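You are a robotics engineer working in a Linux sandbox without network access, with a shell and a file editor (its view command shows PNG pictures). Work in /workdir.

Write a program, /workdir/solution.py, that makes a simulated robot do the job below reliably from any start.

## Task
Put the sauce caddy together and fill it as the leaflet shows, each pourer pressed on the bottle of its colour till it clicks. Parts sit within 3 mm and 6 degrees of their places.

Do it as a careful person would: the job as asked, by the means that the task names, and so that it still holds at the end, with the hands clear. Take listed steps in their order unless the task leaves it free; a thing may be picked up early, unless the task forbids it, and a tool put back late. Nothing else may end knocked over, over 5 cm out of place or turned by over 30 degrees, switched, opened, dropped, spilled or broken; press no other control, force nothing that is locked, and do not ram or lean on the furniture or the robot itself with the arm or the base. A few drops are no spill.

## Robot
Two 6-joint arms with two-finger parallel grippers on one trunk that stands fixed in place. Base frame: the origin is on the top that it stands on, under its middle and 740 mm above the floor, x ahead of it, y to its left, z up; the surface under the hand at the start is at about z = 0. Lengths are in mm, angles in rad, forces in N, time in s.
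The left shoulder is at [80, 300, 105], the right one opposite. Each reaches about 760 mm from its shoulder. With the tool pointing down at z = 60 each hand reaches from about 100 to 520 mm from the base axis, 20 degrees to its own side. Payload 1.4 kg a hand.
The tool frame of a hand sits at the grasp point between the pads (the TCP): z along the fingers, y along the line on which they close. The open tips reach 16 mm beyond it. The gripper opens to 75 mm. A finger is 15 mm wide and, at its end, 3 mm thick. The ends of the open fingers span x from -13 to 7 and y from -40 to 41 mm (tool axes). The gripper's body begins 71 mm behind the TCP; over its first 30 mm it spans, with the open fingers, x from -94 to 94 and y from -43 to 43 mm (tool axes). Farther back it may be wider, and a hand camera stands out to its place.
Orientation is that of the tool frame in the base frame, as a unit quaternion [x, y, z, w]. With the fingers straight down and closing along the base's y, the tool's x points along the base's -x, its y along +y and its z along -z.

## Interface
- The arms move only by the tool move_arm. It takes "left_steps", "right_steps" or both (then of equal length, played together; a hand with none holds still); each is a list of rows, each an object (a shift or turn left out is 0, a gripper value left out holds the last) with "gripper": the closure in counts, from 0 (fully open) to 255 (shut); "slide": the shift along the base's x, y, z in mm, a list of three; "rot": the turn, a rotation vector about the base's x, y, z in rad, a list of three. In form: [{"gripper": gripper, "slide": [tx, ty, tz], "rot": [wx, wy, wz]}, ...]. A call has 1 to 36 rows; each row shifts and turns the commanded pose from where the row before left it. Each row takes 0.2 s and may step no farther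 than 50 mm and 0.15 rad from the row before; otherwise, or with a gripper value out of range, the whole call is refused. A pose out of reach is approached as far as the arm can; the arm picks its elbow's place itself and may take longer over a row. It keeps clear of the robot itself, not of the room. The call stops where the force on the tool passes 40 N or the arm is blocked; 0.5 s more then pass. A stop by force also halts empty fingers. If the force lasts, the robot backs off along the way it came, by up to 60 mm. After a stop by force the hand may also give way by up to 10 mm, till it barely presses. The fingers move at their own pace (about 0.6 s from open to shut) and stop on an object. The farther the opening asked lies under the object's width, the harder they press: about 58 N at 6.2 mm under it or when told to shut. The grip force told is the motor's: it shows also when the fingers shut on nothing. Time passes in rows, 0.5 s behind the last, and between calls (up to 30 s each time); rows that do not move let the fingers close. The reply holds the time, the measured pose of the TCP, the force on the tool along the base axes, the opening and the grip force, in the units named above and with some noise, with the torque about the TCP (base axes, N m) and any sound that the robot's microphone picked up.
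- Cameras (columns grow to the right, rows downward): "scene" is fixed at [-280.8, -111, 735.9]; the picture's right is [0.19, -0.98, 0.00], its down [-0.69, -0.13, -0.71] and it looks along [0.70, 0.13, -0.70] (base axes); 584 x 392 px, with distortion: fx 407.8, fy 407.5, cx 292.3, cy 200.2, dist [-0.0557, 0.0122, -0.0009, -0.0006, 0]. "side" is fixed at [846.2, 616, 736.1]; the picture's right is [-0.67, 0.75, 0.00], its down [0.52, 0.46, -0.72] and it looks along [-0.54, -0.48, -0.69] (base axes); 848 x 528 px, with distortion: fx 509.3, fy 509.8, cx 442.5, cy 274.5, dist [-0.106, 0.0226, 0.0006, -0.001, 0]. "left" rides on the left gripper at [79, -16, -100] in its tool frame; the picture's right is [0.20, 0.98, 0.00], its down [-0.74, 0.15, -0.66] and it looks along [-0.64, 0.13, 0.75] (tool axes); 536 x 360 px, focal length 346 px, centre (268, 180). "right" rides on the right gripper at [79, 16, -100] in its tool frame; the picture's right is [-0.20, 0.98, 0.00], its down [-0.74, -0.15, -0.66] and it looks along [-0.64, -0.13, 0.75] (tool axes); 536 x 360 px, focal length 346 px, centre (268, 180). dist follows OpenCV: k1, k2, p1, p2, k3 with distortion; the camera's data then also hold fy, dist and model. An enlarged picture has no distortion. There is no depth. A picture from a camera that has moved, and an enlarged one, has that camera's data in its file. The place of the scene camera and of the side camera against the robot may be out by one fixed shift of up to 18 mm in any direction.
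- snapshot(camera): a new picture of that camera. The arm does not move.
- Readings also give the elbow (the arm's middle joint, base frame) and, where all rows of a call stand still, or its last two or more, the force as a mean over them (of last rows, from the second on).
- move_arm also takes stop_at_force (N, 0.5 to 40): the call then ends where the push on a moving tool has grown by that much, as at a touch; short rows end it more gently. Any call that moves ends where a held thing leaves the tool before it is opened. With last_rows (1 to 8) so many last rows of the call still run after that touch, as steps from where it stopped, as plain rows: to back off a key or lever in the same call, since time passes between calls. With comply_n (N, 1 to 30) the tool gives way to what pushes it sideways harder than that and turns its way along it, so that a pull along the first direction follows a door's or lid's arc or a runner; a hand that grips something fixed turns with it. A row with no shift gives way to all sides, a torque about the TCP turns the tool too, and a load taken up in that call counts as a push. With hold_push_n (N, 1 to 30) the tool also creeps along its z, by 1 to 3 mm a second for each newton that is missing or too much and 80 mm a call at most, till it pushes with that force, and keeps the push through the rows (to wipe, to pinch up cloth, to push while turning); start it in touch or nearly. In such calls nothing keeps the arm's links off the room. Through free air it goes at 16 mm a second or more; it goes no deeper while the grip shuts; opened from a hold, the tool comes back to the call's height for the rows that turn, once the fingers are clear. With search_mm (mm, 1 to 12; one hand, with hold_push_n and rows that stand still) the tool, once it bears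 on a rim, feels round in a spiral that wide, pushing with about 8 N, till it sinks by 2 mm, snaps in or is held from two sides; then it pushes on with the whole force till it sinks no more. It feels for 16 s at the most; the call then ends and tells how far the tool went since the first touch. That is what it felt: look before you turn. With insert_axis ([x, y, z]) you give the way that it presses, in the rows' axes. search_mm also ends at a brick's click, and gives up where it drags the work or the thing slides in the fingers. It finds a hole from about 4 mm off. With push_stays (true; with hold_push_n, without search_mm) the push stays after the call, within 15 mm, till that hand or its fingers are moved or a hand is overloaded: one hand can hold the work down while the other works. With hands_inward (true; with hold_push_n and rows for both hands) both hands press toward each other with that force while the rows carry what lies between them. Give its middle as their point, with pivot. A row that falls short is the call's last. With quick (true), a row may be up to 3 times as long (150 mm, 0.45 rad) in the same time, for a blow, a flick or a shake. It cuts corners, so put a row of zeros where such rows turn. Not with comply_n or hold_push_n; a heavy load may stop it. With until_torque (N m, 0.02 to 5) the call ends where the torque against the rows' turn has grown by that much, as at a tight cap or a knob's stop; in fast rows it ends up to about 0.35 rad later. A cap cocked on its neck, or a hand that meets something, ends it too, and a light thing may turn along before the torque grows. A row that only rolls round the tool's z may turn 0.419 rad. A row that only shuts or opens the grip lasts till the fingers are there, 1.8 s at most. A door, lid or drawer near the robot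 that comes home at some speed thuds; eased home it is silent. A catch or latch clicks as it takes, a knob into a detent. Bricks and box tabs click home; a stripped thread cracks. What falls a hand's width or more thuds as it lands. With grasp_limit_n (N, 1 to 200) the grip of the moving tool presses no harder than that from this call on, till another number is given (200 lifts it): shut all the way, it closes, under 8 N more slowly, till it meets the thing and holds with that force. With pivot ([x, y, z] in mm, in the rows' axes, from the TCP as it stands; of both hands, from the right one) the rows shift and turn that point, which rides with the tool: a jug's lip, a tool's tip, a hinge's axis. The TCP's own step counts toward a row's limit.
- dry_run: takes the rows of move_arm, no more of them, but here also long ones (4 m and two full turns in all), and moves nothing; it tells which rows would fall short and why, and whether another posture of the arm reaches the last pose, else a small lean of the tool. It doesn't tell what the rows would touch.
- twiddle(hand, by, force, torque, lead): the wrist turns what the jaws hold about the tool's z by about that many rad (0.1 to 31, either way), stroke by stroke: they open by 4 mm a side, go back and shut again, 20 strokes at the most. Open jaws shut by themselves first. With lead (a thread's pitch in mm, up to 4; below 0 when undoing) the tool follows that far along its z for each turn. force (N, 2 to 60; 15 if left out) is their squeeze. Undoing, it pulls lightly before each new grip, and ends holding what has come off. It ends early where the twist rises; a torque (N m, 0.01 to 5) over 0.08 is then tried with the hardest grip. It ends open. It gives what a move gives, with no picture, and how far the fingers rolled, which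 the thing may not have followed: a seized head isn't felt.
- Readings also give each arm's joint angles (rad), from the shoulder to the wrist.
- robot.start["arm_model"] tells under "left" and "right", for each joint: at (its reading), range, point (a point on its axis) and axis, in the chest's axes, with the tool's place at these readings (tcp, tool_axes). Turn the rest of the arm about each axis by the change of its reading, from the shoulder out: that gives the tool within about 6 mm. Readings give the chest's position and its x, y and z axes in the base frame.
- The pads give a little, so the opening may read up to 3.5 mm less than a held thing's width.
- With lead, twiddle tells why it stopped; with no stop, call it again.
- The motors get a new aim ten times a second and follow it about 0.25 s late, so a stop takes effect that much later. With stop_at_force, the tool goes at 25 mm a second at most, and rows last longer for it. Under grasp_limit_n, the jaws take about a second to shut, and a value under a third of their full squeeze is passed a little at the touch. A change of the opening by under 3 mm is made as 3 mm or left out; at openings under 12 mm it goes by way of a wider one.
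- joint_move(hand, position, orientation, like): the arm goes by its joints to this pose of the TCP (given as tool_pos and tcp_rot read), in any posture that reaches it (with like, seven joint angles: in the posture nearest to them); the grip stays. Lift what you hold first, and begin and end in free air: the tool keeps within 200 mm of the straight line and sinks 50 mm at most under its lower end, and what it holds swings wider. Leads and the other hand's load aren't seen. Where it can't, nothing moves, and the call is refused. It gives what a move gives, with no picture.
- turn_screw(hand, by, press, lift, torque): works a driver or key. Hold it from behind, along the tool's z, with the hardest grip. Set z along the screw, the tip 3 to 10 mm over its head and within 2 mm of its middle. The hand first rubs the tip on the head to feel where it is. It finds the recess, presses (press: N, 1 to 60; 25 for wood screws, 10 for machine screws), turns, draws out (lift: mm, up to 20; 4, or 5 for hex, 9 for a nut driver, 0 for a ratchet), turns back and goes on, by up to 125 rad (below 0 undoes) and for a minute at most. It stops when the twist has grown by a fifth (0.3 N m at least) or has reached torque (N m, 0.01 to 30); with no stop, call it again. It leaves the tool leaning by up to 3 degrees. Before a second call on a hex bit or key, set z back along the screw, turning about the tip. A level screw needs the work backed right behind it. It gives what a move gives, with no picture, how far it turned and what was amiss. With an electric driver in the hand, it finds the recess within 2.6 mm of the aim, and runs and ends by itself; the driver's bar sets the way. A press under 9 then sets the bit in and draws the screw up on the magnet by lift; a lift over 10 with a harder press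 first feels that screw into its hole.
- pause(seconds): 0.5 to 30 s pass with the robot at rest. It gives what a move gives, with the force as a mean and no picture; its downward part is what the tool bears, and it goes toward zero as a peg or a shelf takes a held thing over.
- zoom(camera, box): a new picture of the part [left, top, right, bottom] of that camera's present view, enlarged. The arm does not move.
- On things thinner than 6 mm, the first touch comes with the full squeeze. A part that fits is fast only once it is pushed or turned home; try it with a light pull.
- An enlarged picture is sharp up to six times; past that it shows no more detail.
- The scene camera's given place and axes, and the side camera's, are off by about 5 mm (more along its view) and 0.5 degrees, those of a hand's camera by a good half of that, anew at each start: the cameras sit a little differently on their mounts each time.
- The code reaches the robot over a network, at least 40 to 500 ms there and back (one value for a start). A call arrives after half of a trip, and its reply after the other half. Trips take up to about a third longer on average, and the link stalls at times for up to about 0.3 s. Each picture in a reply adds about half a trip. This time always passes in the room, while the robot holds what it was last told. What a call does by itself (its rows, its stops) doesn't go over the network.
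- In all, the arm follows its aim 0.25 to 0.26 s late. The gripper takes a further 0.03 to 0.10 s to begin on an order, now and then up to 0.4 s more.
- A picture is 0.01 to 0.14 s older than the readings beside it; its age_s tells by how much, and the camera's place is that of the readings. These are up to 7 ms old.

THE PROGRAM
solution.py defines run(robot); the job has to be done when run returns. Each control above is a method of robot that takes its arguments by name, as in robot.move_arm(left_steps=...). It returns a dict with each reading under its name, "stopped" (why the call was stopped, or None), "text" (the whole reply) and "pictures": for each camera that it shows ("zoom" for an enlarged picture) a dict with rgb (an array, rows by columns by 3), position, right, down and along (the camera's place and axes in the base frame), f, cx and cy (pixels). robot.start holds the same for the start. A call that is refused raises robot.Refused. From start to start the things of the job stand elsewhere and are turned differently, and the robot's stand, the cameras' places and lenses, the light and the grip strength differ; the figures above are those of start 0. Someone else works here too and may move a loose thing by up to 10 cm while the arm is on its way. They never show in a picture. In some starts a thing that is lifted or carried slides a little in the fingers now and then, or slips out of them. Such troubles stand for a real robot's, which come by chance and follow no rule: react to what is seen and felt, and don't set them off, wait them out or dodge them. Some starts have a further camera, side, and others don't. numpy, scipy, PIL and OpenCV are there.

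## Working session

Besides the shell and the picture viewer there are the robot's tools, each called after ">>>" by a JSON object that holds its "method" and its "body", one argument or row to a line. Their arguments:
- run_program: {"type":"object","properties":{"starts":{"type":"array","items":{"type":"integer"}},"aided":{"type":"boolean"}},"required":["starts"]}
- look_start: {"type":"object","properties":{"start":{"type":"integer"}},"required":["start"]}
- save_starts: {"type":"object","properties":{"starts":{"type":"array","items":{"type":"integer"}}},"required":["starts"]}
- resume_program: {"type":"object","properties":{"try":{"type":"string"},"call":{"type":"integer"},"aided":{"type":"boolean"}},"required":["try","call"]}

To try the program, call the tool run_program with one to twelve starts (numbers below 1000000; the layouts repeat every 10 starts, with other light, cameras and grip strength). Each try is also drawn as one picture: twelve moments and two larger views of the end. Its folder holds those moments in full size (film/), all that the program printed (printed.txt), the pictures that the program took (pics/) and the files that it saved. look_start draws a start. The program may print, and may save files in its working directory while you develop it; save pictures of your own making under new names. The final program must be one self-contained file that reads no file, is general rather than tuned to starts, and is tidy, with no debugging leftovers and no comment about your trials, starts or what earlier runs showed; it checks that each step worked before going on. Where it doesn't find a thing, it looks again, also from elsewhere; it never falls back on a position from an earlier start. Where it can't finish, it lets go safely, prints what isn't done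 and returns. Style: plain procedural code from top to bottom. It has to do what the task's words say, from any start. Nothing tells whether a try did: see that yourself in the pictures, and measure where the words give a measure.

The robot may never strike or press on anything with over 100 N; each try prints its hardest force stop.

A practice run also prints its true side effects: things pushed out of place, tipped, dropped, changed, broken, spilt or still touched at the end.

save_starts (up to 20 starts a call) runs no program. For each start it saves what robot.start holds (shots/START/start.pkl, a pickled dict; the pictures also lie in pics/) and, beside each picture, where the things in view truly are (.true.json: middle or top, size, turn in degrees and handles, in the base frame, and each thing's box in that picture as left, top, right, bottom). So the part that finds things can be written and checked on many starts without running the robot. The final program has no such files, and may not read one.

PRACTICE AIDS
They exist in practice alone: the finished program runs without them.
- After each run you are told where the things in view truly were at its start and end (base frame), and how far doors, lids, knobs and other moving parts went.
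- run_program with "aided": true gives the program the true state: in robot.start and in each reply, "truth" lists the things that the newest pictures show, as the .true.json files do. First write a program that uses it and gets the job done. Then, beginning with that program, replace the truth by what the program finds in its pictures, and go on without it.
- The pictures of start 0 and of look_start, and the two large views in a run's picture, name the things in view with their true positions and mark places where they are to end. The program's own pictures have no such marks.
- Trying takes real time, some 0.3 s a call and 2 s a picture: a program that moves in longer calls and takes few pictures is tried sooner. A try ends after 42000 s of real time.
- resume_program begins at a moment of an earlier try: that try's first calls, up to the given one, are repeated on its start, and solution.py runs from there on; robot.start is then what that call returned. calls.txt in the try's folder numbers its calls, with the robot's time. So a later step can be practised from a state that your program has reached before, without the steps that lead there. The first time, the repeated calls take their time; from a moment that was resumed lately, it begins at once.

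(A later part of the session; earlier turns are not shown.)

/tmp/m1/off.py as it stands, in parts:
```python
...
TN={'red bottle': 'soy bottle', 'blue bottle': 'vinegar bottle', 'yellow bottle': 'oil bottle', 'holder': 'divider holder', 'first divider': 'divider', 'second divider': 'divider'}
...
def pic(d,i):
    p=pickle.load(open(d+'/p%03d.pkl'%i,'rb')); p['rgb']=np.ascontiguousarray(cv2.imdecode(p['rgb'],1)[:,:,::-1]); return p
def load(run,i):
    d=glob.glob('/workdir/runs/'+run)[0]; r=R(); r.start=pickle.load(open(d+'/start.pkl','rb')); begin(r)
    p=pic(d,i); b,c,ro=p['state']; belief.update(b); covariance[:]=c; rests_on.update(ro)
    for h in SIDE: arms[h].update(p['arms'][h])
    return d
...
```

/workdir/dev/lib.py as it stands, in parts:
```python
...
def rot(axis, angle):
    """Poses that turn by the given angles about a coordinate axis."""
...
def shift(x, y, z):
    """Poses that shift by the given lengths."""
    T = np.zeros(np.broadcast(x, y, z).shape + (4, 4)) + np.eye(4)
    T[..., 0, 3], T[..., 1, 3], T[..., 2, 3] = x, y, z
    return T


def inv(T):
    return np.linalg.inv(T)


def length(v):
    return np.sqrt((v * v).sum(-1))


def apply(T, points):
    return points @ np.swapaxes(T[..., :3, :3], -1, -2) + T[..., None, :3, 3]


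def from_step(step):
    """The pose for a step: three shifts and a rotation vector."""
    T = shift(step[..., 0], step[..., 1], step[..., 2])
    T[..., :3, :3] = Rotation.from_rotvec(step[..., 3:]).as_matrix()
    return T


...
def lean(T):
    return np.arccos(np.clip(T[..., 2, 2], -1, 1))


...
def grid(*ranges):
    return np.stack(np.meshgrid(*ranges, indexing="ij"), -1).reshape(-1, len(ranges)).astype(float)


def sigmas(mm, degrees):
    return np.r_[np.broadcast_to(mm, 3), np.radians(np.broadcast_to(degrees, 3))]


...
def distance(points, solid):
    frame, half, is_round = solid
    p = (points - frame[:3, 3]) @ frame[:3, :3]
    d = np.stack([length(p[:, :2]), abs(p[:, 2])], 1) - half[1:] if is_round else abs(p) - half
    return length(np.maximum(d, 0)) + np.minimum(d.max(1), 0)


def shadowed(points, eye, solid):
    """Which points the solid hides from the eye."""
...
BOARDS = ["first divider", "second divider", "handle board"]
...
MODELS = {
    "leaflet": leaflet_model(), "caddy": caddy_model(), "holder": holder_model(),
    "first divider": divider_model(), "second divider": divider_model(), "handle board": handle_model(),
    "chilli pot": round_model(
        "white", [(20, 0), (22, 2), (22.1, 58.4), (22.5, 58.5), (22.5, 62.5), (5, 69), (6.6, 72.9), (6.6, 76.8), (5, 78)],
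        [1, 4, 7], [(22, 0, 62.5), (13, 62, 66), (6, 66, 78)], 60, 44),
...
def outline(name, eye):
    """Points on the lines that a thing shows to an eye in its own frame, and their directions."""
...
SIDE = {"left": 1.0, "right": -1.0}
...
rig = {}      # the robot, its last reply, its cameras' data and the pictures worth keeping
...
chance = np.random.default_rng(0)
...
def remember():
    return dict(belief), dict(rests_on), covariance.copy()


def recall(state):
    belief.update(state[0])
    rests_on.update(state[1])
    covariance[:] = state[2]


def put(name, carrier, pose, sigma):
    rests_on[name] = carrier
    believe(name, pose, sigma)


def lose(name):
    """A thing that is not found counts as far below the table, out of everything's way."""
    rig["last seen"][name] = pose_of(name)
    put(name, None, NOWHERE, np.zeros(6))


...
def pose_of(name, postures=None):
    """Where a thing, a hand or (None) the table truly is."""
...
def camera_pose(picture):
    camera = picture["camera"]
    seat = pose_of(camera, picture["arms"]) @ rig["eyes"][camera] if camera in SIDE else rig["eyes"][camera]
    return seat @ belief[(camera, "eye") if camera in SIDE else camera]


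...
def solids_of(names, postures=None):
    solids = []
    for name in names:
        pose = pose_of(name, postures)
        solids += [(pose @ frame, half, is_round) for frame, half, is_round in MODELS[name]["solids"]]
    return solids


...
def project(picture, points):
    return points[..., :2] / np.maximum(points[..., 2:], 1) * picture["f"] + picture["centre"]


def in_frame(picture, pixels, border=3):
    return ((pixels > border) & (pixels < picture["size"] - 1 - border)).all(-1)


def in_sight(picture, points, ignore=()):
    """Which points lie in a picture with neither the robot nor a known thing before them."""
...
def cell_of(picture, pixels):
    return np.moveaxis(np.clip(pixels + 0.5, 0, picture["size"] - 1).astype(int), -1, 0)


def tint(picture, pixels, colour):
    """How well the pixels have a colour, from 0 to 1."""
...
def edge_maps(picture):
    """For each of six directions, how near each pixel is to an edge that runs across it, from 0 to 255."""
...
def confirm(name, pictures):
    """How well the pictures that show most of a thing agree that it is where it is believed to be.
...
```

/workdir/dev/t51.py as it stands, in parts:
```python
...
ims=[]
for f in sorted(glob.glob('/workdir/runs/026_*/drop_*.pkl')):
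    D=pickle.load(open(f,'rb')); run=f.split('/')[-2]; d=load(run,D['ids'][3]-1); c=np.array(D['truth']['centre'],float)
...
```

View /workdir/m.png

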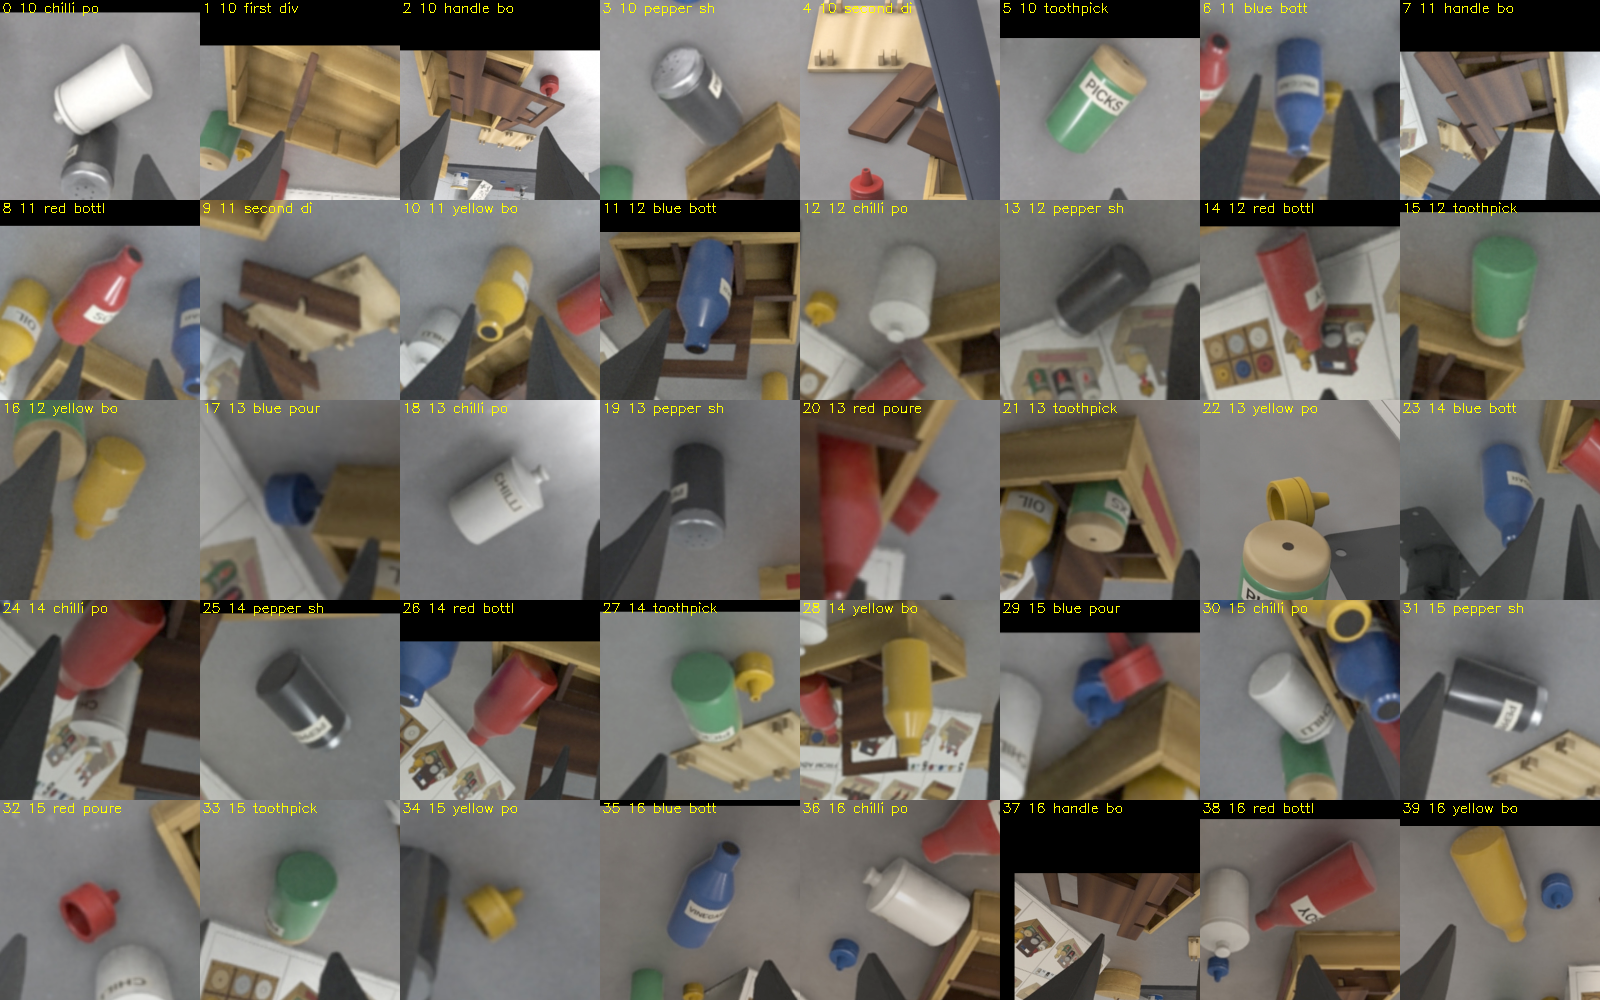

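```bash
cd /workdir/dev; cat > fall.py <<'EOF'
from off import *
from scipy.ndimage import map_coordinates, uniform_filter
P=dict(base=0.35,prior=1.5,n=3000,top=15000)
def traces(name, pictures, low, high, step):
    """On a grid of points: how much the pictures speak for a thing being there, rather than a known one of its colour."""
    colour, axes = MODELS[name]["colour"], [np.arange(a, b, step) for a, b in zip(low, high)]
    points, tints = grid(*axes), []
    for picture in pictures:
        pixels = project(picture, apply(inv(camera_pose(picture)), points))
        shown, values = in_frame(picture, pixels), np.zeros(len(points), "f4")
        values[shown] = tint(picture, pixels[shown], colour)
        tints.append(values)
    hits = np.argsort(-sum(tints))[:P['top']]
    total, count, alike = 0, P['prior'], solids_of([other for other in rests_on if MODELS[other]["colour"] == colour])
    for picture, values in zip(pictures, tints):
        eye = camera_pose(picture)[:3, 3]
        shown = in_sight(picture, points[hits]) * (1.0 if picture["camera"] in SIDE else 0.6)
        explained = np.any([shadowed(2 * points[hits] - eye, eye, solid) for solid in alike] + [shown == 0], 0)
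        total, count = total + shown * (values[hits] - P['base']) * ~(explained & (values[hits] > P['base'])), count + shown
    field = np.full(len(points), -0.2)
    field[hits] = total / count
    return points, field.reshape([len(axis) for axis in axes])
def body_of(name):
    m=MODELS[name]; pts=grid(*[np.arange(a,b,s) for a,b,s in zip(m['skin'].min(0)+1.5,m['skin'].max(0),(3,3,3))]); 
    d=np.min([distance(pts,s) for s in m['solids']],0); pts=pts[(d<-1)&(d>-5)&(pts[:,2]<=m['paint'][:,2].max())]
    return np.random.default_rng(0).permutation(pts)[:150]
def likeliest_spot(name,pictures):
    size=length(np.ptp(MODELS[name]['skin'],axis=0)); step=7 if size<60 else 9
    points,field=traces(name,pictures,(-160,-470,5),(840,620,130),step)
    s=uniform_filter(np.maximum(field,0)**2,int(size/step/2)+1,mode='constant').ravel()
    s=s/(1+(length(points[:,:2]-rig['last seen'][name][:2,3])/200)**2)
    return points[s.argmax()],s.max()
def tumbled(name,pictures,spot):
    body=body_of(name); middle=body.mean(0); body=body-middle; size=length(body).max(); step=max(2.5,size/16)
    low=np.maximum(spot-1.5*size-10,(-1000,-1000,0)); points,field=traces(name,pictures,low,spot+1.5*size+10,step)
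    def score(poses):
        return map_coordinates(field,((apply(poses,body)-low)/step).reshape(-1,3).T,order=1,cval=-0.3).reshape(len(poses),-1).mean(1)
    n=P['n']; w=np.maximum(field.ravel(),0)**2+1e-9
    poses=shift(*points[chance.choice(len(points),n,p=w/w.sum())].T); poses[:,:3,:3]=Rotation.random(n,random_state=chance).as_matrix()
    for keep,tries,scale in ((200,15,0.25),(60,30,0.15),(30,40,0.1),(30,40,0.05),(30,40,0.03)):
        poses=poses[np.argsort(-score(poses))[:keep]]
        steps=scale*chance.normal(size=(keep,tries,6))*(size/2,size/2,size/2,1,1,1); steps[:,0]=0
        options=poses[:,None]@from_step(steps.reshape(-1,6)).reshape(keep,tries,4,4)
        poses=options[np.arange(keep),score(options.reshape(-1,4,4)).reshape(keep,tries).argmax(1)]
    s=score(poses); out=[]
    for k in np.argsort(-s):
        for flip in (np.eye(4),rot(X,np.pi)):
            pose=poses[k]@flip@shift(*-middle)
            if all(pose[:3,2]@o[:3,2]<0.9 or length((pose-o)[:3,3])>0.4*size or (name in BOARDS and abs(pose[:3,1]@o[:3,1])<0.9) for o,_ in out): out.append((pose,s[k]))
    return out[:6]
EOF
cat > t52.py <<'EOF'
import sys,time
from fall import *
lib.say=lambda *a:None
half=int(sys.argv[1]); F=sorted(glob.glob('/workdir/runs/026_*/drop_*.pkl')); only=[int(a) for a in sys.argv[2:]]
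def mid(n,Pp): return apply(Pp,np.array([[0,0,MODELS[n]['skin'][:,2].max()/2+.75]]))[0]
for i,f in enumerate(F):
    if (only and i not in only) or i%2!=half: continue
    D=pickle.load(open(f,'rb')); run=f.split('/')[-2]; d=load(run,D['ids'][3]-1); name=D['name']; rig['last seen'][name]=D['last']; rig['unknown']=[]
    pics=[pic(d,k) for k in range(D['ids'][0],D['ids'][3])]; ids=np.array(D['ids'])-D['ids'][0]
    T={t['name']:t for p in pics for t in p['truth']}; c=np.array(D['truth']['centre'],float)+mid('caddy',pose_of('caddy'))-T['caddy']['centre']-(0,0,.75)
    t0=time.process_time(); s1=likeliest_spot(name,pics[:ids[1]])[0]; s2=likeliest_spot(name,pics)[0]; t1=time.process_time()
    o=[]; before=remember()
    for pose,s in tumbled(name,pics,s2):
        put(name,None,pose,sigmas(3,6)); sh=confirm(name,pics[ids[1]:]); o.append((sh or 0,s,length(mid(name,pose_of(name))-c),np.degrees(lean(pose_of(name))))); recall(before)
    b=max(o); ok=b[2]<6 and abs(b[3]-D['truth']['tilt'])<10
    print('%2d %-14s tilt %3d spot %3.0f %3.0f'%(i,name,D['truth']['tilt'],length(s1-c),length(s2-c)),'OK ' if ok else 'BAD',' | '.join('%.2f %.2f %.0f %.0f'%x for x in o),'cpu %.0f %.0f'%(t1-t0,time.process_time()-t1),flush=True)
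EOF
cat two.sh ../two.sh 2>/dev/null; (OMP_NUM_THREADS=1 python3 t52.py 0 > /tmp/a.txt 2>&1 & OMP_NUM_THREADS=1 python3 t52.py 1 > /tmp/b.txt 2>&1; wait); sort -n /tmp/a.txt /tmp/b.txt | cut -c1-170
```

```text
#!/bin/bash
# two.sh script [args]: run halves 0 and 1 in parallel
cd /workdir/dev; s=$1; shift
OMP_NUM_THREADS=1 python3 $s 0 "$@" > /tmp/a.txt 2>&1 & OMP_NUM_THREADS=1 python3 $s 1 "$@" > /tmp/b.txt 2>&1; wait; cat /tmp/a.txt /tmp/b.txt
 0 chilli pot     tilt  89 spot  39  36 BAD 0.00 0.35 23 127 | 0.00 0.35 26 53 cpu 2 3
 1 first divider  tilt  26 spot  46  31 BAD 0.00 0.12 40 82 | 0.00 0.12 38 98 | 0.00 0.11 31 102 | 0.00 0.11 33 78 | 0.00 0.08 41 109 | 0.00 0.07 35 84 cpu 3 5
 2 handle board   tilt  82 spot  21  27 OK  0.80 0.26 2 83 | 0.00 0.26 40 93 | 0.00 0.25 18 59 | 0.00 0.25 38 121 | 0.00 0.25 42 111 | 0.00 0.25 10 69 cpu 2 9
 3 pepper shaker  tilt  90 spot  21  21 OK  0.80 0.34 1 90 | 0.00 0.34 29 94 | 0.00 0.33 21 28 | 0.00 0.33 24 152 | 0.00 0.33 20 55 | 0.00 0.33 24 125 cpu 1 6
 4 second divider tilt  90 spot  44  30 OK  0.81 0.28 1 90 | 0.75 0.28 1 89 | 0.00 0.25 81 117 | 0.00 0.25 80 63 | 0.00 0.23 12 132 | 0.00 0.23 13 48 cpu 2 5
 5 toothpick pot  tilt  90 spot  12  10 OK  0.74 0.28 1 90 | 0.71 0.28 10 89 | 0.00 0.27 26 36 | 0.00 0.27 12 144 | 0.74 0.27 1 90 | 0.00 0.27 32 67 cpu 2 6
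 6 blue bottle    tilt   0 spot  16  11 BAD 0.00 0.11 7 22 | 0.62 0.11 25 152 | 0.00 0.07 9 41 cpu 2 4
 7 handle board   tilt 111 spot  43  36 BAD 0.00 0.10 47 78 | 0.00 0.10 63 102 | 0.00 0.09 53 47 | 0.00 0.09 64 133 | 0.00 0.07 65 100 | 0.00 0.07 81 80 cpu 2 8
 8 red bottle     tilt  90 spot  17  24 OK  0.52 0.15 32 105 | 0.81 0.15 1 89 | 0.00 0.15 24 123 | 0.00 0.12 26 48 | 0.81 0.12 2 90 | 0.53 0.12 15 94 cpu 2 5
 9 second divider tilt   5 spot  26  26 BAD 0.00 0.19 44 65 | 0.54 0.19 36 113 | 0.52 0.18 14 138 | 0.00 0.18 11 46 | 0.52 0.16 49 102 | 0.52 0.16 41 74 cpu 2 5
10 yellow bottle  tilt   0 spot   6   9 OK  0.81 0.18 1 0 | 0.00 0.18 17 166 | 0.00 0.16 10 38 | 0.52 0.16 8 134 cpu 2 4
11 blue bottle    tilt  19 spot  24  16 OK  0.52 0.23 28 20 | 0.56 0.23 46 179 | 0.80 0.22 2 18 | 0.57 0.22 37 171 cpu 2 4
12 chilli pot     tilt   0 spot  32  23 BAD 0.00 0.21 12 36 | 0.00 0.21 11 144 cpu 2 3
13 pepper shaker  tilt  90 spot  22  19 OK  0.73 0.31 2 91 | 0.52 0.31 23 81 | 0.76 0.30 3 88 | 0.58 0.30 20 110 | 0.51 0.28 19 39 | 0.53 0.28 15 141 cpu 2 6
14 red bottle     tilt  58 spot  13  13 OK  0.74 0.19 2 58 | 0.52 0.19 13 128 | 0.54 0.15 8 137 | 0.00 0.13 24 35 | 0.00 0.13 8 145 cpu 2 6
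15 toothpick pot  tilt  90 spot  12  12 OK  0.81 0.36 2 90 | 0.61 0.36 14 90 | 0.00 0.35 22 41 | 0.52 0.35 18 140 | 0.52 0.34 22 46 | 0.51 0.34 18 138 cpu 2 6
16 yellow bottle  tilt  90 spot  15  15 OK  0.74 0.21 3 90 | 0.00 0.21 16 90 | 0.73 0.16 8 90 | 0.54 0.16 18 119 cpu 2 4
17 blue pourer    tilt  90 spot  20   8 OK  0.55 0.36 4 76 | 0.60 0.36 10 130 | 0.78 0.34 3 92 | 0.54 0.34 6 102 cpu 3 4
18 chilli pot     tilt  89 spot  24  21 BAD 0.00 0.31 14 89 | 0.00 0.31 15 91 | 0.00 0.26 15 83 | 0.00 0.26 16 110 cpu 2 6
19 pepper shaker  tilt   0 spot   7  10 OK  0.81 0.41 2 0 | 0.00 0.41 33 179 | 0.00 0.35 25 92 | 0.00 0.35 24 88 | 0.00 0.34 25 94 | 0.00 0.34 24 86 cpu 2 8
20 red pourer     tilt 128 spot 186  14 OK  0.81 0.24 2 129 | 0.73 0.24 15 53 | 0.57 0.21 8 63 | 0.63 0.21 4 138 | 0.55 0.21 11 68 | 0.57 0.21 7 92 cpu 3 4
21 toothpick pot  tilt   0 spot   1   9 BAD 0.54 -0.07 37 93 | 0.52 -0.07 32 99 | 0.55 -0.08 15 3 | 0.63 -0.08 30 173 | 0.53 -0.09 36 83 | 0.57 -0.09 42 140 cpu 2 5
22 yellow pourer  tilt  90 spot   9   9 BAD 0.00 0.35 9 112 | 0.57 0.35 3 71 | 0.59 0.34 8 125 | 0.66 0.34 2 76 cpu 3 3
23 blue bottle    tilt   0 spot  17   8 OK  0.81 0.18 3 0 | 0.57 0.18 41 174 cpu 2 3
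24 chilli pot     tilt   0 spot  21  29 BAD 0.00 0.15 32 140 | 0.00 0.15 44 40 | 0.00 0.15 39 65 | 0.00 0.15 29 115 | 0.00 0.13 47 21 | 0.00 0.12 16 137 cpu 2 9
25 pepper shaker  tilt  90 spot  22 371 BAD 0.64 0.28 390 140 | 0.00 0.28 375 39 | 0.00 0.26 387 95 | 0.00 0.26 371 85 | 0.67 0.26 354 108 | 0.64 0.26 388 83 cpu 1 2
26 red bottle     tilt  69 spot  17  12 OK  0.80 0.15 1 68 | 0.58 0.15 21 112 | 0.00 0.13 19 80 | 0.00 0.13 4 100 cpu 2 5
27 toothpick pot  tilt  90 spot  23  19 OK  0.78 0.22 1 90 | 0.00 0.22 30 81 | 0.78 0.21 1 90 | 0.00 0.21 30 107 | 0.00 0.20 17 148 | 0.00 0.20 26 32 cpu 1 7
28 yellow bottle  tilt   0 spot   7  22 OK  0.82 0.26 0 0 | 0.72 0.26 36 179 cpu 2 3
29 blue pourer    tilt   0 spot 385   9 BAD 0.58 0.24 13 122 | 0.53 0.24 10 48 | 0.63 0.23 11 116 | 0.00 0.23 10 72 | 0.59 0.22 11 112 | 0.60 0.22 8 85 cpu 3 5
30 chilli pot     tilt  89 spot 432  26 BAD 0.00 0.09 18 67 | 0.00 0.09 11 113 | 0.00 0.08 14 61 | 0.00 0.07 24 129 | 0.00 0.07 36 51 | 0.00 0.07 5 107 cpu 2 7
31 pepper shaker  tilt  90 spot 292  19 OK  0.78 0.30 3 91 | 0.00 0.30 35 89 | 0.00 0.27 11 88 | 0.00 0.27 36 92 | 0.55 0.27 13 102 | 0.00 0.27 35 72 cpu 1 6
32 red pourer     tilt 128 spot 230   7 OK  0.00 0.24 11 94 | 0.56 0.24 4 91 | 0.80 0.24 2 127 | 0.54 0.24 14 65 | 0.60 0.23 9 71 | 0.00 0.23 9 102 cpu 3 4
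33 toothpick pot  tilt  90 spot  15  15 OK  0.78 0.36 2 90 | 0.00 0.36 29 87 | 0.78 0.34 2 90 | 0.00 0.34 26 107 | 0.00 0.32 16 34 | 0.00 0.32 22 146 cpu 1 8
34 yellow pourer  tilt 128 spot  93   8 BAD 0.54 0.27 19 45 | 0.60 0.27 9 130 | 0.68 0.26 14 54 | 0.58 0.26 3 119 | 0.00 0.26 12 104 | 0.00 0.26 8 76 cpu 3 4
35 blue bottle    tilt  90 spot  37  19 OK  0.78 0.19 6 90 | 0.00 0.19 25 88 cpu 2 3
36 chilli pot     tilt  89 spot  24  29 OK  0.00 0.31 23 52 | 0.00 0.31 19 128 | 0.70 0.30 3 90 | 0.54 0.30 14 59 | 0.00 0.29 17 120 | 0.77 0.27 3 90 cpu 1 5
37 handle board   tilt  90 spot  27  22 OK  0.81 0.17 2 90 | 0.00 0.17 34 91 | 0.00 0.14 11 108 | 0.00 0.14 39 72 | 0.00 0.14 23 50 | 0.00 0.14 17 130 cpu 2 13
38 red bottle     tilt  90 spot  18  18 OK  0.69 0.22 4 90 | 0.52 0.22 3 92 | 0.00 0.16 41 35 | 0.52 0.16 16 145 cpu 2 4
39 yellow bottle  tilt  90 spot  14  14 OK  0.75 0.30 6 89 | 0.00 0.30 11 88 cpu 2 3
```

```bash
cd /workdir/dev; cat > t53.py <<'EOF'
# ground-truth poses of the drop samples, by brute force from the true middle and tilt
import sys,time
from fall import *
lib.say=lambda *a:None
half=int(sys.argv[1]); F=sorted(glob.glob('/workdir/runs/026_*/drop_*.pkl'))
def mid(n,Pp): return apply(Pp,np.array([[0,0,MODELS[n]['skin'][:,2].max()/2+.75]]))[0]
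for i,f in enumerate(F):
    if i%2!=half: continue
    D=pickle.load(open(f,'rb')); run=f.split('/')[-2]; d=load(run,D['ids'][3]-1); name=D['name']; rig['unknown']=[]
    pics=[pic(d,k) for k in range(D['ids'][1],D['ids'][3])]
    T={t['name']:t for p in pics for t in p['truth']}; t=T[TN.get(name,name)] if 'divider' not in name else D['truth']; c=np.array(t['centre'],float)+mid('caddy',pose_of('caddy'))-T['caddy']['centre']-(0,0,.75)
    tilt,yaw=np.radians([t['tilt'],t['yaw']]); o=[]; before=remember()
    for a in np.arange(24 if tilt>.03 else 1)*np.pi/12:
        Rr=rot(Z,a)@rot(Y,tilt)
        if name in BOARDS:
            sp=Rr@rot(Z,np.arange(72)*np.pi/36); Rr=sp[np.cos(np.arctan2(sp[:,1,0],sp[:,0,0])-yaw).argmax()]
        pose=shift(*c)@Rr@shift(*-mid(name,np.eye(4)))
        put(name,None,pose,sigmas(1.5,4)); sh=confirm(name,pics); o.append(((sh or 0)-.01*length(mid(name,pose_of(name))-c),pose_of(name))); recall(before)
    s,pose=max(o,key=lambda x:x[0]); pickle.dump(pose,open('/workdir/dev/gt%02d.pkl'%i,'wb'))
    print(i,name,'%.2f'%s,'off %.1f'%length(mid(name,pose)-c),'tilt %.0f/%d'%(np.degrees(lean(pose)),t['tilt']),flush=True)
EOF
../two.sh t53.py | sort -n | paste - - | column -t -s$'\t'
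```

```text
bash: column: command not found
```

```bash
cd /workdir/dev; sort -n /tmp/a.txt /tmp/b.txt | paste - - 
```

```text
0 chilli pot 0.75 off 1.8 tilt 90/89	1 first divider 0.77 off 0.9 tilt 26/26
2 handle board 0.00 off 0.0 tilt 82/82	3 pepper shaker 0.80 off 0.6 tilt 90/90
4 second divider 0.00 off 0.0 tilt 90/90	5 toothpick pot 0.73 off 1.0 tilt 90/90
6 blue bottle 0.78 off 0.9 tilt 0/0	7 handle board 0.75 off 1.6 tilt 112/111
8 red bottle 0.80 off 0.9 tilt 90/90	9 second divider 0.75 off 1.2 tilt 5/5
10 yellow bottle 0.81 off 0.4 tilt 0/0	11 blue bottle 0.80 off 0.4 tilt 18/19
12 chilli pot 0.74 off 0.9 tilt 0/0	13 pepper shaker 0.71 off 1.9 tilt 91/90
14 red bottle 0.70 off 3.9 tilt 58/58	15 toothpick pot 0.78 off 3.0 tilt 90/90
16 yellow bottle 0.78 off 0.2 tilt 90/90	17 blue pourer 0.76 off 0.9 tilt 91/90
18 chilli pot 0.75 off 2.2 tilt 89/89	19 pepper shaker 0.79 off 1.2 tilt 0/0
20 red pourer 0.81 off 0.5 tilt 129/128	21 toothpick pot 0.82 off 1.6 tilt 0/0
22 yellow pourer 0.73 off 2.0 tilt 90/90	23 blue bottle 0.79 off 2.0 tilt 0/0
24 chilli pot 0.70 off 1.9 tilt 0/0	25 pepper shaker 0.74 off 1.4 tilt 91/90
26 red bottle 0.80 off 0.7 tilt 68/69	27 toothpick pot 0.77 off 1.2 tilt 90/90
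28 yellow bottle 0.81 off 0.3 tilt 0/0	29 blue pourer 0.73 off 0.6 tilt 0/0
30 chilli pot 0.79 off 1.3 tilt 89/89	31 pepper shaker 0.77 off 1.2 tilt 91/90
32 red pourer 0.78 off 1.9 tilt 127/128	33 toothpick pot 0.77 off 1.4 tilt 90/90
34 yellow pourer 0.76 off 0.9 tilt 126/128	35 blue bottle 0.75 off 3.5 tilt 90/90
36 chilli pot 0.75 off 1.6 tilt 90/89	37 handle board 0.00 off 0.0 tilt 90/90
38 red bottle 0.72 off 3.2 tilt 90/90	39 yellow bottle 0.78 off 3.5 tilt 90/90
```

```bash
cd /workdir/dev; cat >> fall.py <<'EOF'

from functools import cache
P.update(cw=1.0,sat=0.25,base=0.4,keep=6)
_tint=tint
def tint(picture,pixels,colour):
    t=_tint(picture,pixels,colour); return t*(1+P['sat'])/(t+P['sat'])
ELEVATIONS=np.linspace(-1.4,1.4,11)
@cache
def contours(name):
    views=[outline(name,300*np.array([np.cos(e),0,np.sin(e)])) for e in ELEVATIONS]
    return np.array([[part[np.linspace(0,len(part)-1,60).astype(int)] for part in view] for view in views])
def contour_marks(name,picture,poses):
    eyes = -(poses[:, None, :3, 3] @ poses[:, :3, :3])[:, 0]
    points,directions=np.moveaxis(contours(name)[abs(np.arcsin(eyes[:,2:]/length(eyes)[:,None])-ELEVATIONS).argmin(1)],1,0)
    facing = poses @ rot(Z, np.arctan2(eyes[:, 1], eyes[:, 0])*("profile" in MODELS[name]))
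    pixels = project(picture, apply(facing, points))
    tangents = project(picture, apply(facing, points + directions)) - pixels
    way = np.round(np.arctan2(tangents[..., 1], tangents[..., 0]) * 6 / np.pi).astype(int)
    column, row = cell_of(picture, pixels)
    maps = edge_maps(picture)
    return ((maps[row, column, (way + 3) % 6] / 255 - maps[row, column, way % 6] / 255) * in_frame(picture, pixels)).mean(1)
def scorer(name,pictures,spot):
    body=body_of(name)[:80]; middle=body.mean(0); size=length(body-middle).max(); step=max(2.5,size/16)
    low=np.maximum(spot-1.5*size-10,(-1000,-1000,0)); points,field=traces(name,pictures,low,spot+1.5*size+10,step)
    near=points[length(points-spot)<size][::20]
    views=sorted(pictures,key=lambda p:-in_sight(p,near).mean()*min(2,p['f']/length(camera_pose(p)[:3,3]-spot)))[:5]
    def parts(poses,cw=True):
        c=map_coordinates(field,((apply(poses,body)-low)/step).reshape(-1,3).T,order=1,cval=-0.3).reshape(len(poses),-1).mean(1)
        return c,(np.mean([contour_marks(name,p,inv(camera_pose(p))@poses) for p in views],0) if cw else 0)
    return points,field,middle,size,parts
def tumbled(name,pictures,spot,gt=None):
    points,field,middle,size,parts=scorer(name,pictures,spot); back=shift(*-middle)
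    def score(poses,cw): c,e=parts(poses@back,cw); return c+cw*e
    n=P['n']; w=np.maximum(field.ravel(),0)**2+1e-9
    poses=shift(*points[chance.choice(len(points),n,p=w/w.sum())].T); poses[:,:3,:3]=Rotation.random(n,random_state=chance).as_matrix()
    cw=0; s=score(poses,0)
    for keep,tries,scale,cw in P.get('sched',((300,10,0.25,0),(150,20,0.15,1),(50,40,0.1,1),(25,40,0.05,1),(25,30,0.03,1))):
        poses=poses[np.argsort(-s)[:keep]]
        if keep<=50 and scale>=0.1: poses=np.concatenate([poses,poses@rot(X,np.pi)]); keep*=2
        steps=scale*chance.normal(size=(keep,tries,6))*(size/2,size/2,size/2,1,1,1); steps[:,0]=0
        options=poses[:,None]@from_step(steps.reshape(-1,6)).reshape(keep,tries,4,4)
        marks=score(options.reshape(-1,4,4),cw*P['cw']).reshape(keep,tries); poses=options[np.arange(keep),marks.argmax(1)]; s=marks.max(1)
    out=[]
    if gt is not None: print('   gt %.2f %.2f'%tuple(x[0] for x in parts(gt[None])),'best %.2f %.2f'%tuple(x[0] for x in parts(poses[s.argmax()][None]@back)),end=' ')
    for k in np.argsort(-s):
        pose=poses[k]@back
        if all(pose[:3,2]@o[:3,2]<0.95 or length((pose-o)[:3,3])>0.25*size or (name in BOARDS and abs(pose[:3,1]@o[:3,1])<0.95) for o,_ in out): out.append((pose,s[k]))
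    return out[:P['keep']]
EOF
cat > t52.py <<'EOF'
import sys,time
from fall import *
import fall
lib.say=lambda *a:None
half=int(sys.argv[1]); F=sorted(glob.glob('/workdir/runs/026_*/drop_*.pkl')); only=[int(a) for a in sys.argv[2:] if '=' not in a]
for a in sys.argv[2:]:
    if '=' in a: P[a.split('=')[0]]=eval(a.split('=')[1])
def mid(n,Pp): return apply(Pp,np.array([[0,0,MODELS[n]['skin'][:,2].max()/2+.75]]))[0]
for j,i in enumerate(only or range(len(F))):
    if j%2!=half: continue
    f=F[i]; D=pickle.load(open(f,'rb')); run=f.split('/')[-2]; d=load(run,D['ids'][3]-1); name=D['name']; rig['last seen'][name]=D['last']; rig['unknown']=[]
    pics=[pic(d,k) for k in range(D['ids'][0],D['ids'][3])]; ids=np.array(D['ids'])-D['ids'][0]
    gt=pickle.load(open('gt%02d.pkl'%i,'rb')); c=mid(name,gt); print('%2d'%i,end='')
    t0=time.process_time(); s1=likeliest_spot(name,pics[:ids[1]])[0]; s2=likeliest_spot(name,pics)[0]; t1=time.process_time()
    o=[]; before=remember()
    for pose,s in tumbled(name,pics,s2,gt):
        put(name,None,pose,sigmas(3,6)); sh=confirm(name,pics[ids[1]:]); o.append((sh or 0,s,length(mid(name,pose_of(name))-c),np.degrees(lean(pose_of(name))),pose_of(name))); recall(before)
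    b=max(o,key=lambda x:x[0]); ok=b[2]<5 and (b[4][:3,2]@gt[:3,2]>.985 or i in (2,4,37))
    if i in (2,4,37) and ok and b[0]>.79: pickle.dump(b[4],open('gt%02d.pkl'%i,'wb'))
    print('%-10s %3d spot %3.0f %3.0f'%(name[:10],D['truth']['tilt'],length(s1-c),length(s2-c)),'OK ' if ok else 'BAD',' | '.join('%.2f %.0f %.0f'%(x[0],x[2],x[3]) for x in o[:4]),'cpu %.0f'%(time.process_time()-t1),flush=True)
EOF
../two.sh t52.py | sort -n | cut -c1-150
```

```text
 0   gt 0.12 0.42 best 0.26 0.42 chilli pot  89 spot  64  29 OK  0.77 0 90 | 0.56 17 112 | 0.00 20 61 | 0.00 20 46 cpu 5
 1   gt 0.21 0.42 best 0.21 0.41 first divi  26 spot  39  19 OK  0.78 1 26 | 0.70 1 154 | 0.53 6 34 | 0.71 2 27 cpu 7
 2   gt 0.10 -0.07 best 0.36 0.30 handle boa  82 spot  21  34 OK  0.75 1 82 | 0.00 23 74 | 0.00 26 76 | 0.00 30 72 cpu 9
 3   gt 0.26 0.56 best 0.34 0.54 pepper sha  90 spot  21  21 OK  0.80 0 91 | 0.80 0 90 | 0.75 1 90 | 0.00 15 94 cpu 6
 4   gt -0.11 0.03 best 0.37 0.50 second div  90 spot  44  27 OK  0.81 1 90 | 0.75 1 89 | 0.64 10 91 | 0.52 6 88 cpu 7
 5   gt 0.29 0.59 best 0.34 0.58 toothpick   90 spot  11  11 OK  0.74 0 90 | 0.74 0 91 | 0.56 1 55 | 0.74 0 90 cpu 6
 6   gt 0.08 0.62 best 0.13 0.63 blue bottl   0 spot  17  11 OK  0.78 1 0 | 0.78 2 0 | 0.65 36 180 | 0.77 1 0 cpu 7
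 7   gt 0.12 0.41 best 0.12 0.35 handle boa 111 spot  36  36 OK  0.77 2 112 | 0.00 57 126 | 0.00 55 44 | 0.00 53 97 cpu 8
 8   gt 0.21 0.57 best 0.24 0.50 red bottle  90 spot  17  17 OK  0.81 1 90 | 0.81 1 90 | 0.81 2 89 | 0.81 1 89 cpu 6
 9   gt 0.28 0.46 best 0.27 0.47 second div   5 spot  27  18 OK  0.76 1 5 | 0.72 2 175 | 0.76 1 5 | 0.00 20 13 cpu 6
10   gt 0.18 0.58 best 0.23 0.60 yellow bot   0 spot  13   9 OK  0.81 0 0 | 0.81 2 0 | 0.55 35 174 | 0.52 11 145 cpu 6
11   gt 0.22 0.54 best 0.25 0.56 blue bottl  19 spot  25  17 OK  0.80 0 18 | 0.56 35 179 | 0.00 4 47 cpu 5
12   gt 0.14 0.70 best 0.19 0.70 chilli pot   0 spot  32  22 BAD 0.75 1 0 | 0.75 0 0 | 0.75 3 0 | 0.78 15 179 cpu 8
13   gt 0.37 0.55 best 0.36 0.64 pepper sha  90 spot  23  19 OK  0.73 2 91 | 0.73 2 91 | 0.53 25 131 | 0.00 24 38 cpu 5
14   gt 0.18 0.24 best 0.29 0.47 red bottle  58 spot   7  14 BAD 0.74 5 58 cpu 2
15   gt 0.34 0.38 best 0.37 0.47 toothpick   90 spot  12  12 OK  0.82 4 90 | 0.75 5 90 | 0.00 12 90 | 0.68 9 91 cpu 3
16   gt 0.25 0.53 best 0.28 0.56 yellow bot  90 spot  21  15 OK  0.74 1 90 | 0.77 2 90 | 0.73 4 90 cpu 4
17   gt 0.41 0.36 best 0.40 0.36 blue poure  90 spot  23   9 OK  0.78 0 91 | 0.78 1 91 | 0.73 15 89 | 0.75 1 90 cpu 4
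18   gt 0.17 0.46 best 0.26 0.47 chilli pot  89 spot  25  21 OK  0.00 1 87 | 0.51 16 100 | 0.77 1 89 cpu 4
19   gt 0.38 0.65 best 0.39 0.67 pepper sha   0 spot   7  10 OK  0.81 0 0 | 0.81 1 0 | 0.81 1 0 cpu 4
20   gt 0.31 0.45 best 0.33 0.51 red pourer 128 spot  14  14 OK  0.81 1 129 | 0.73 15 54 cpu 3
21   gt -0.13 0.39 best -0.09 0.40 toothpick    0 spot   2   2 OK  0.83 1 0 | 0.82 1 0 | 0.70 2 1 | 0.65 2 1 cpu 6
22   gt 0.34 0.35 best 0.35 0.36 yellow pou  90 spot  10  10 OK  0.76 0 89 | 0.69 10 135 | 0.57 9 44 cpu 3
23   gt 0.23 0.55 best 0.28 0.56 blue bottl   0 spot   9   4 OK  0.81 1 0 | 0.80 1 0 | 0.00 3 24 cpu 5
24   gt 0.04 0.67 best 0.12 0.59 chilli pot   0 spot  12  27 OK  0.72 1 0 | 0.00 23 2 | 0.00 34 3 | 0.59 10 178 cpu 7
25   gt 0.21 0.57 best 0.26 0.59 pepper sha  90 spot  23  16 OK  0.76 1 91 | 0.76 2 91 | 0.76 2 91 | 0.00 8 66 cpu 7
26   gt 0.17 0.44 best 0.23 0.44 red bottle  69 spot  16  13 OK  0.81 1 68 | 0.81 2 68 cpu 3
27   gt 0.23 0.46 best 0.26 0.48 toothpick   90 spot  24  20 OK  0.78 1 90 | 0.78 2 90 | 0.00 23 152 | 0.56 7 112 cpu 6
28   gt 0.30 0.62 best 0.33 0.61 yellow bot   0 spot   7  22 OK  0.82 0 0 | 0.73 36 179 | 0.00 9 15 | 0.00 19 169 cpu 6
29   gt 0.24 0.26 best 0.26 0.28 blue poure   0 spot 385   8 BAD 0.74 0 0 | 0.00 11 125 | 0.66 16 159 | 0.53 8 141 cpu 5
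30   gt 0.04 0.45 best 0.09 0.44 chilli pot  89 spot 398  20 OK  0.65 2 88 | 0.60 13 95 | 0.58 14 94 | 0.64 4 88 cpu 5
31   gt 0.32 0.44 best 0.34 0.52 pepper sha  90 spot 293  20 OK  0.78 2 91 | 0.78 2 91 | 0.78 4 91 | 0.72 12 89 cpu 4
32   gt 0.32 0.42 best 0.34 0.47 red pourer 128 spot 223   8 OK  0.79 2 128 | 0.64 7 148 | 0.66 3 142 | 0.67 7 150 cpu 3
33   gt 0.36 0.47 best 0.41 0.50 toothpick   90 spot  16  16 OK  0.78 1 90 | 0.65 3 88 cpu 3
34   gt 0.32 0.27 best 0.34 0.29 yellow pou 128 spot  43   8 OK  0.77 2 126 | 0.68 15 58 cpu 2
35   gt 0.23 0.51 best 0.27 0.58 blue bottl  90 spot  36  21 OK  0.78 3 90 cpu 2
36   gt 0.22 0.44 best 0.33 0.45 chilli pot  89 spot  24  24 BAD 0.77 2 90 | 0.79 16 91 cpu 3
37   gt 0.05 0.00 best 0.25 0.41 handle boa  90 spot  27  22 OK  0.81 2 90 | 0.00 10 84 | 0.00 10 112 | 0.00 41 124 cpu 10
38   gt 0.26 0.53 best 0.28 0.54 red bottle  90 spot  19  19 OK  0.81 3 90 | 0.00 6 102 cpu 3
39   gt 0.33 0.50 best 0.38 0.59 yellow bot  90 spot  17  17 OK  0.75 3 90 | 0.00 6 99 cpu 3
```

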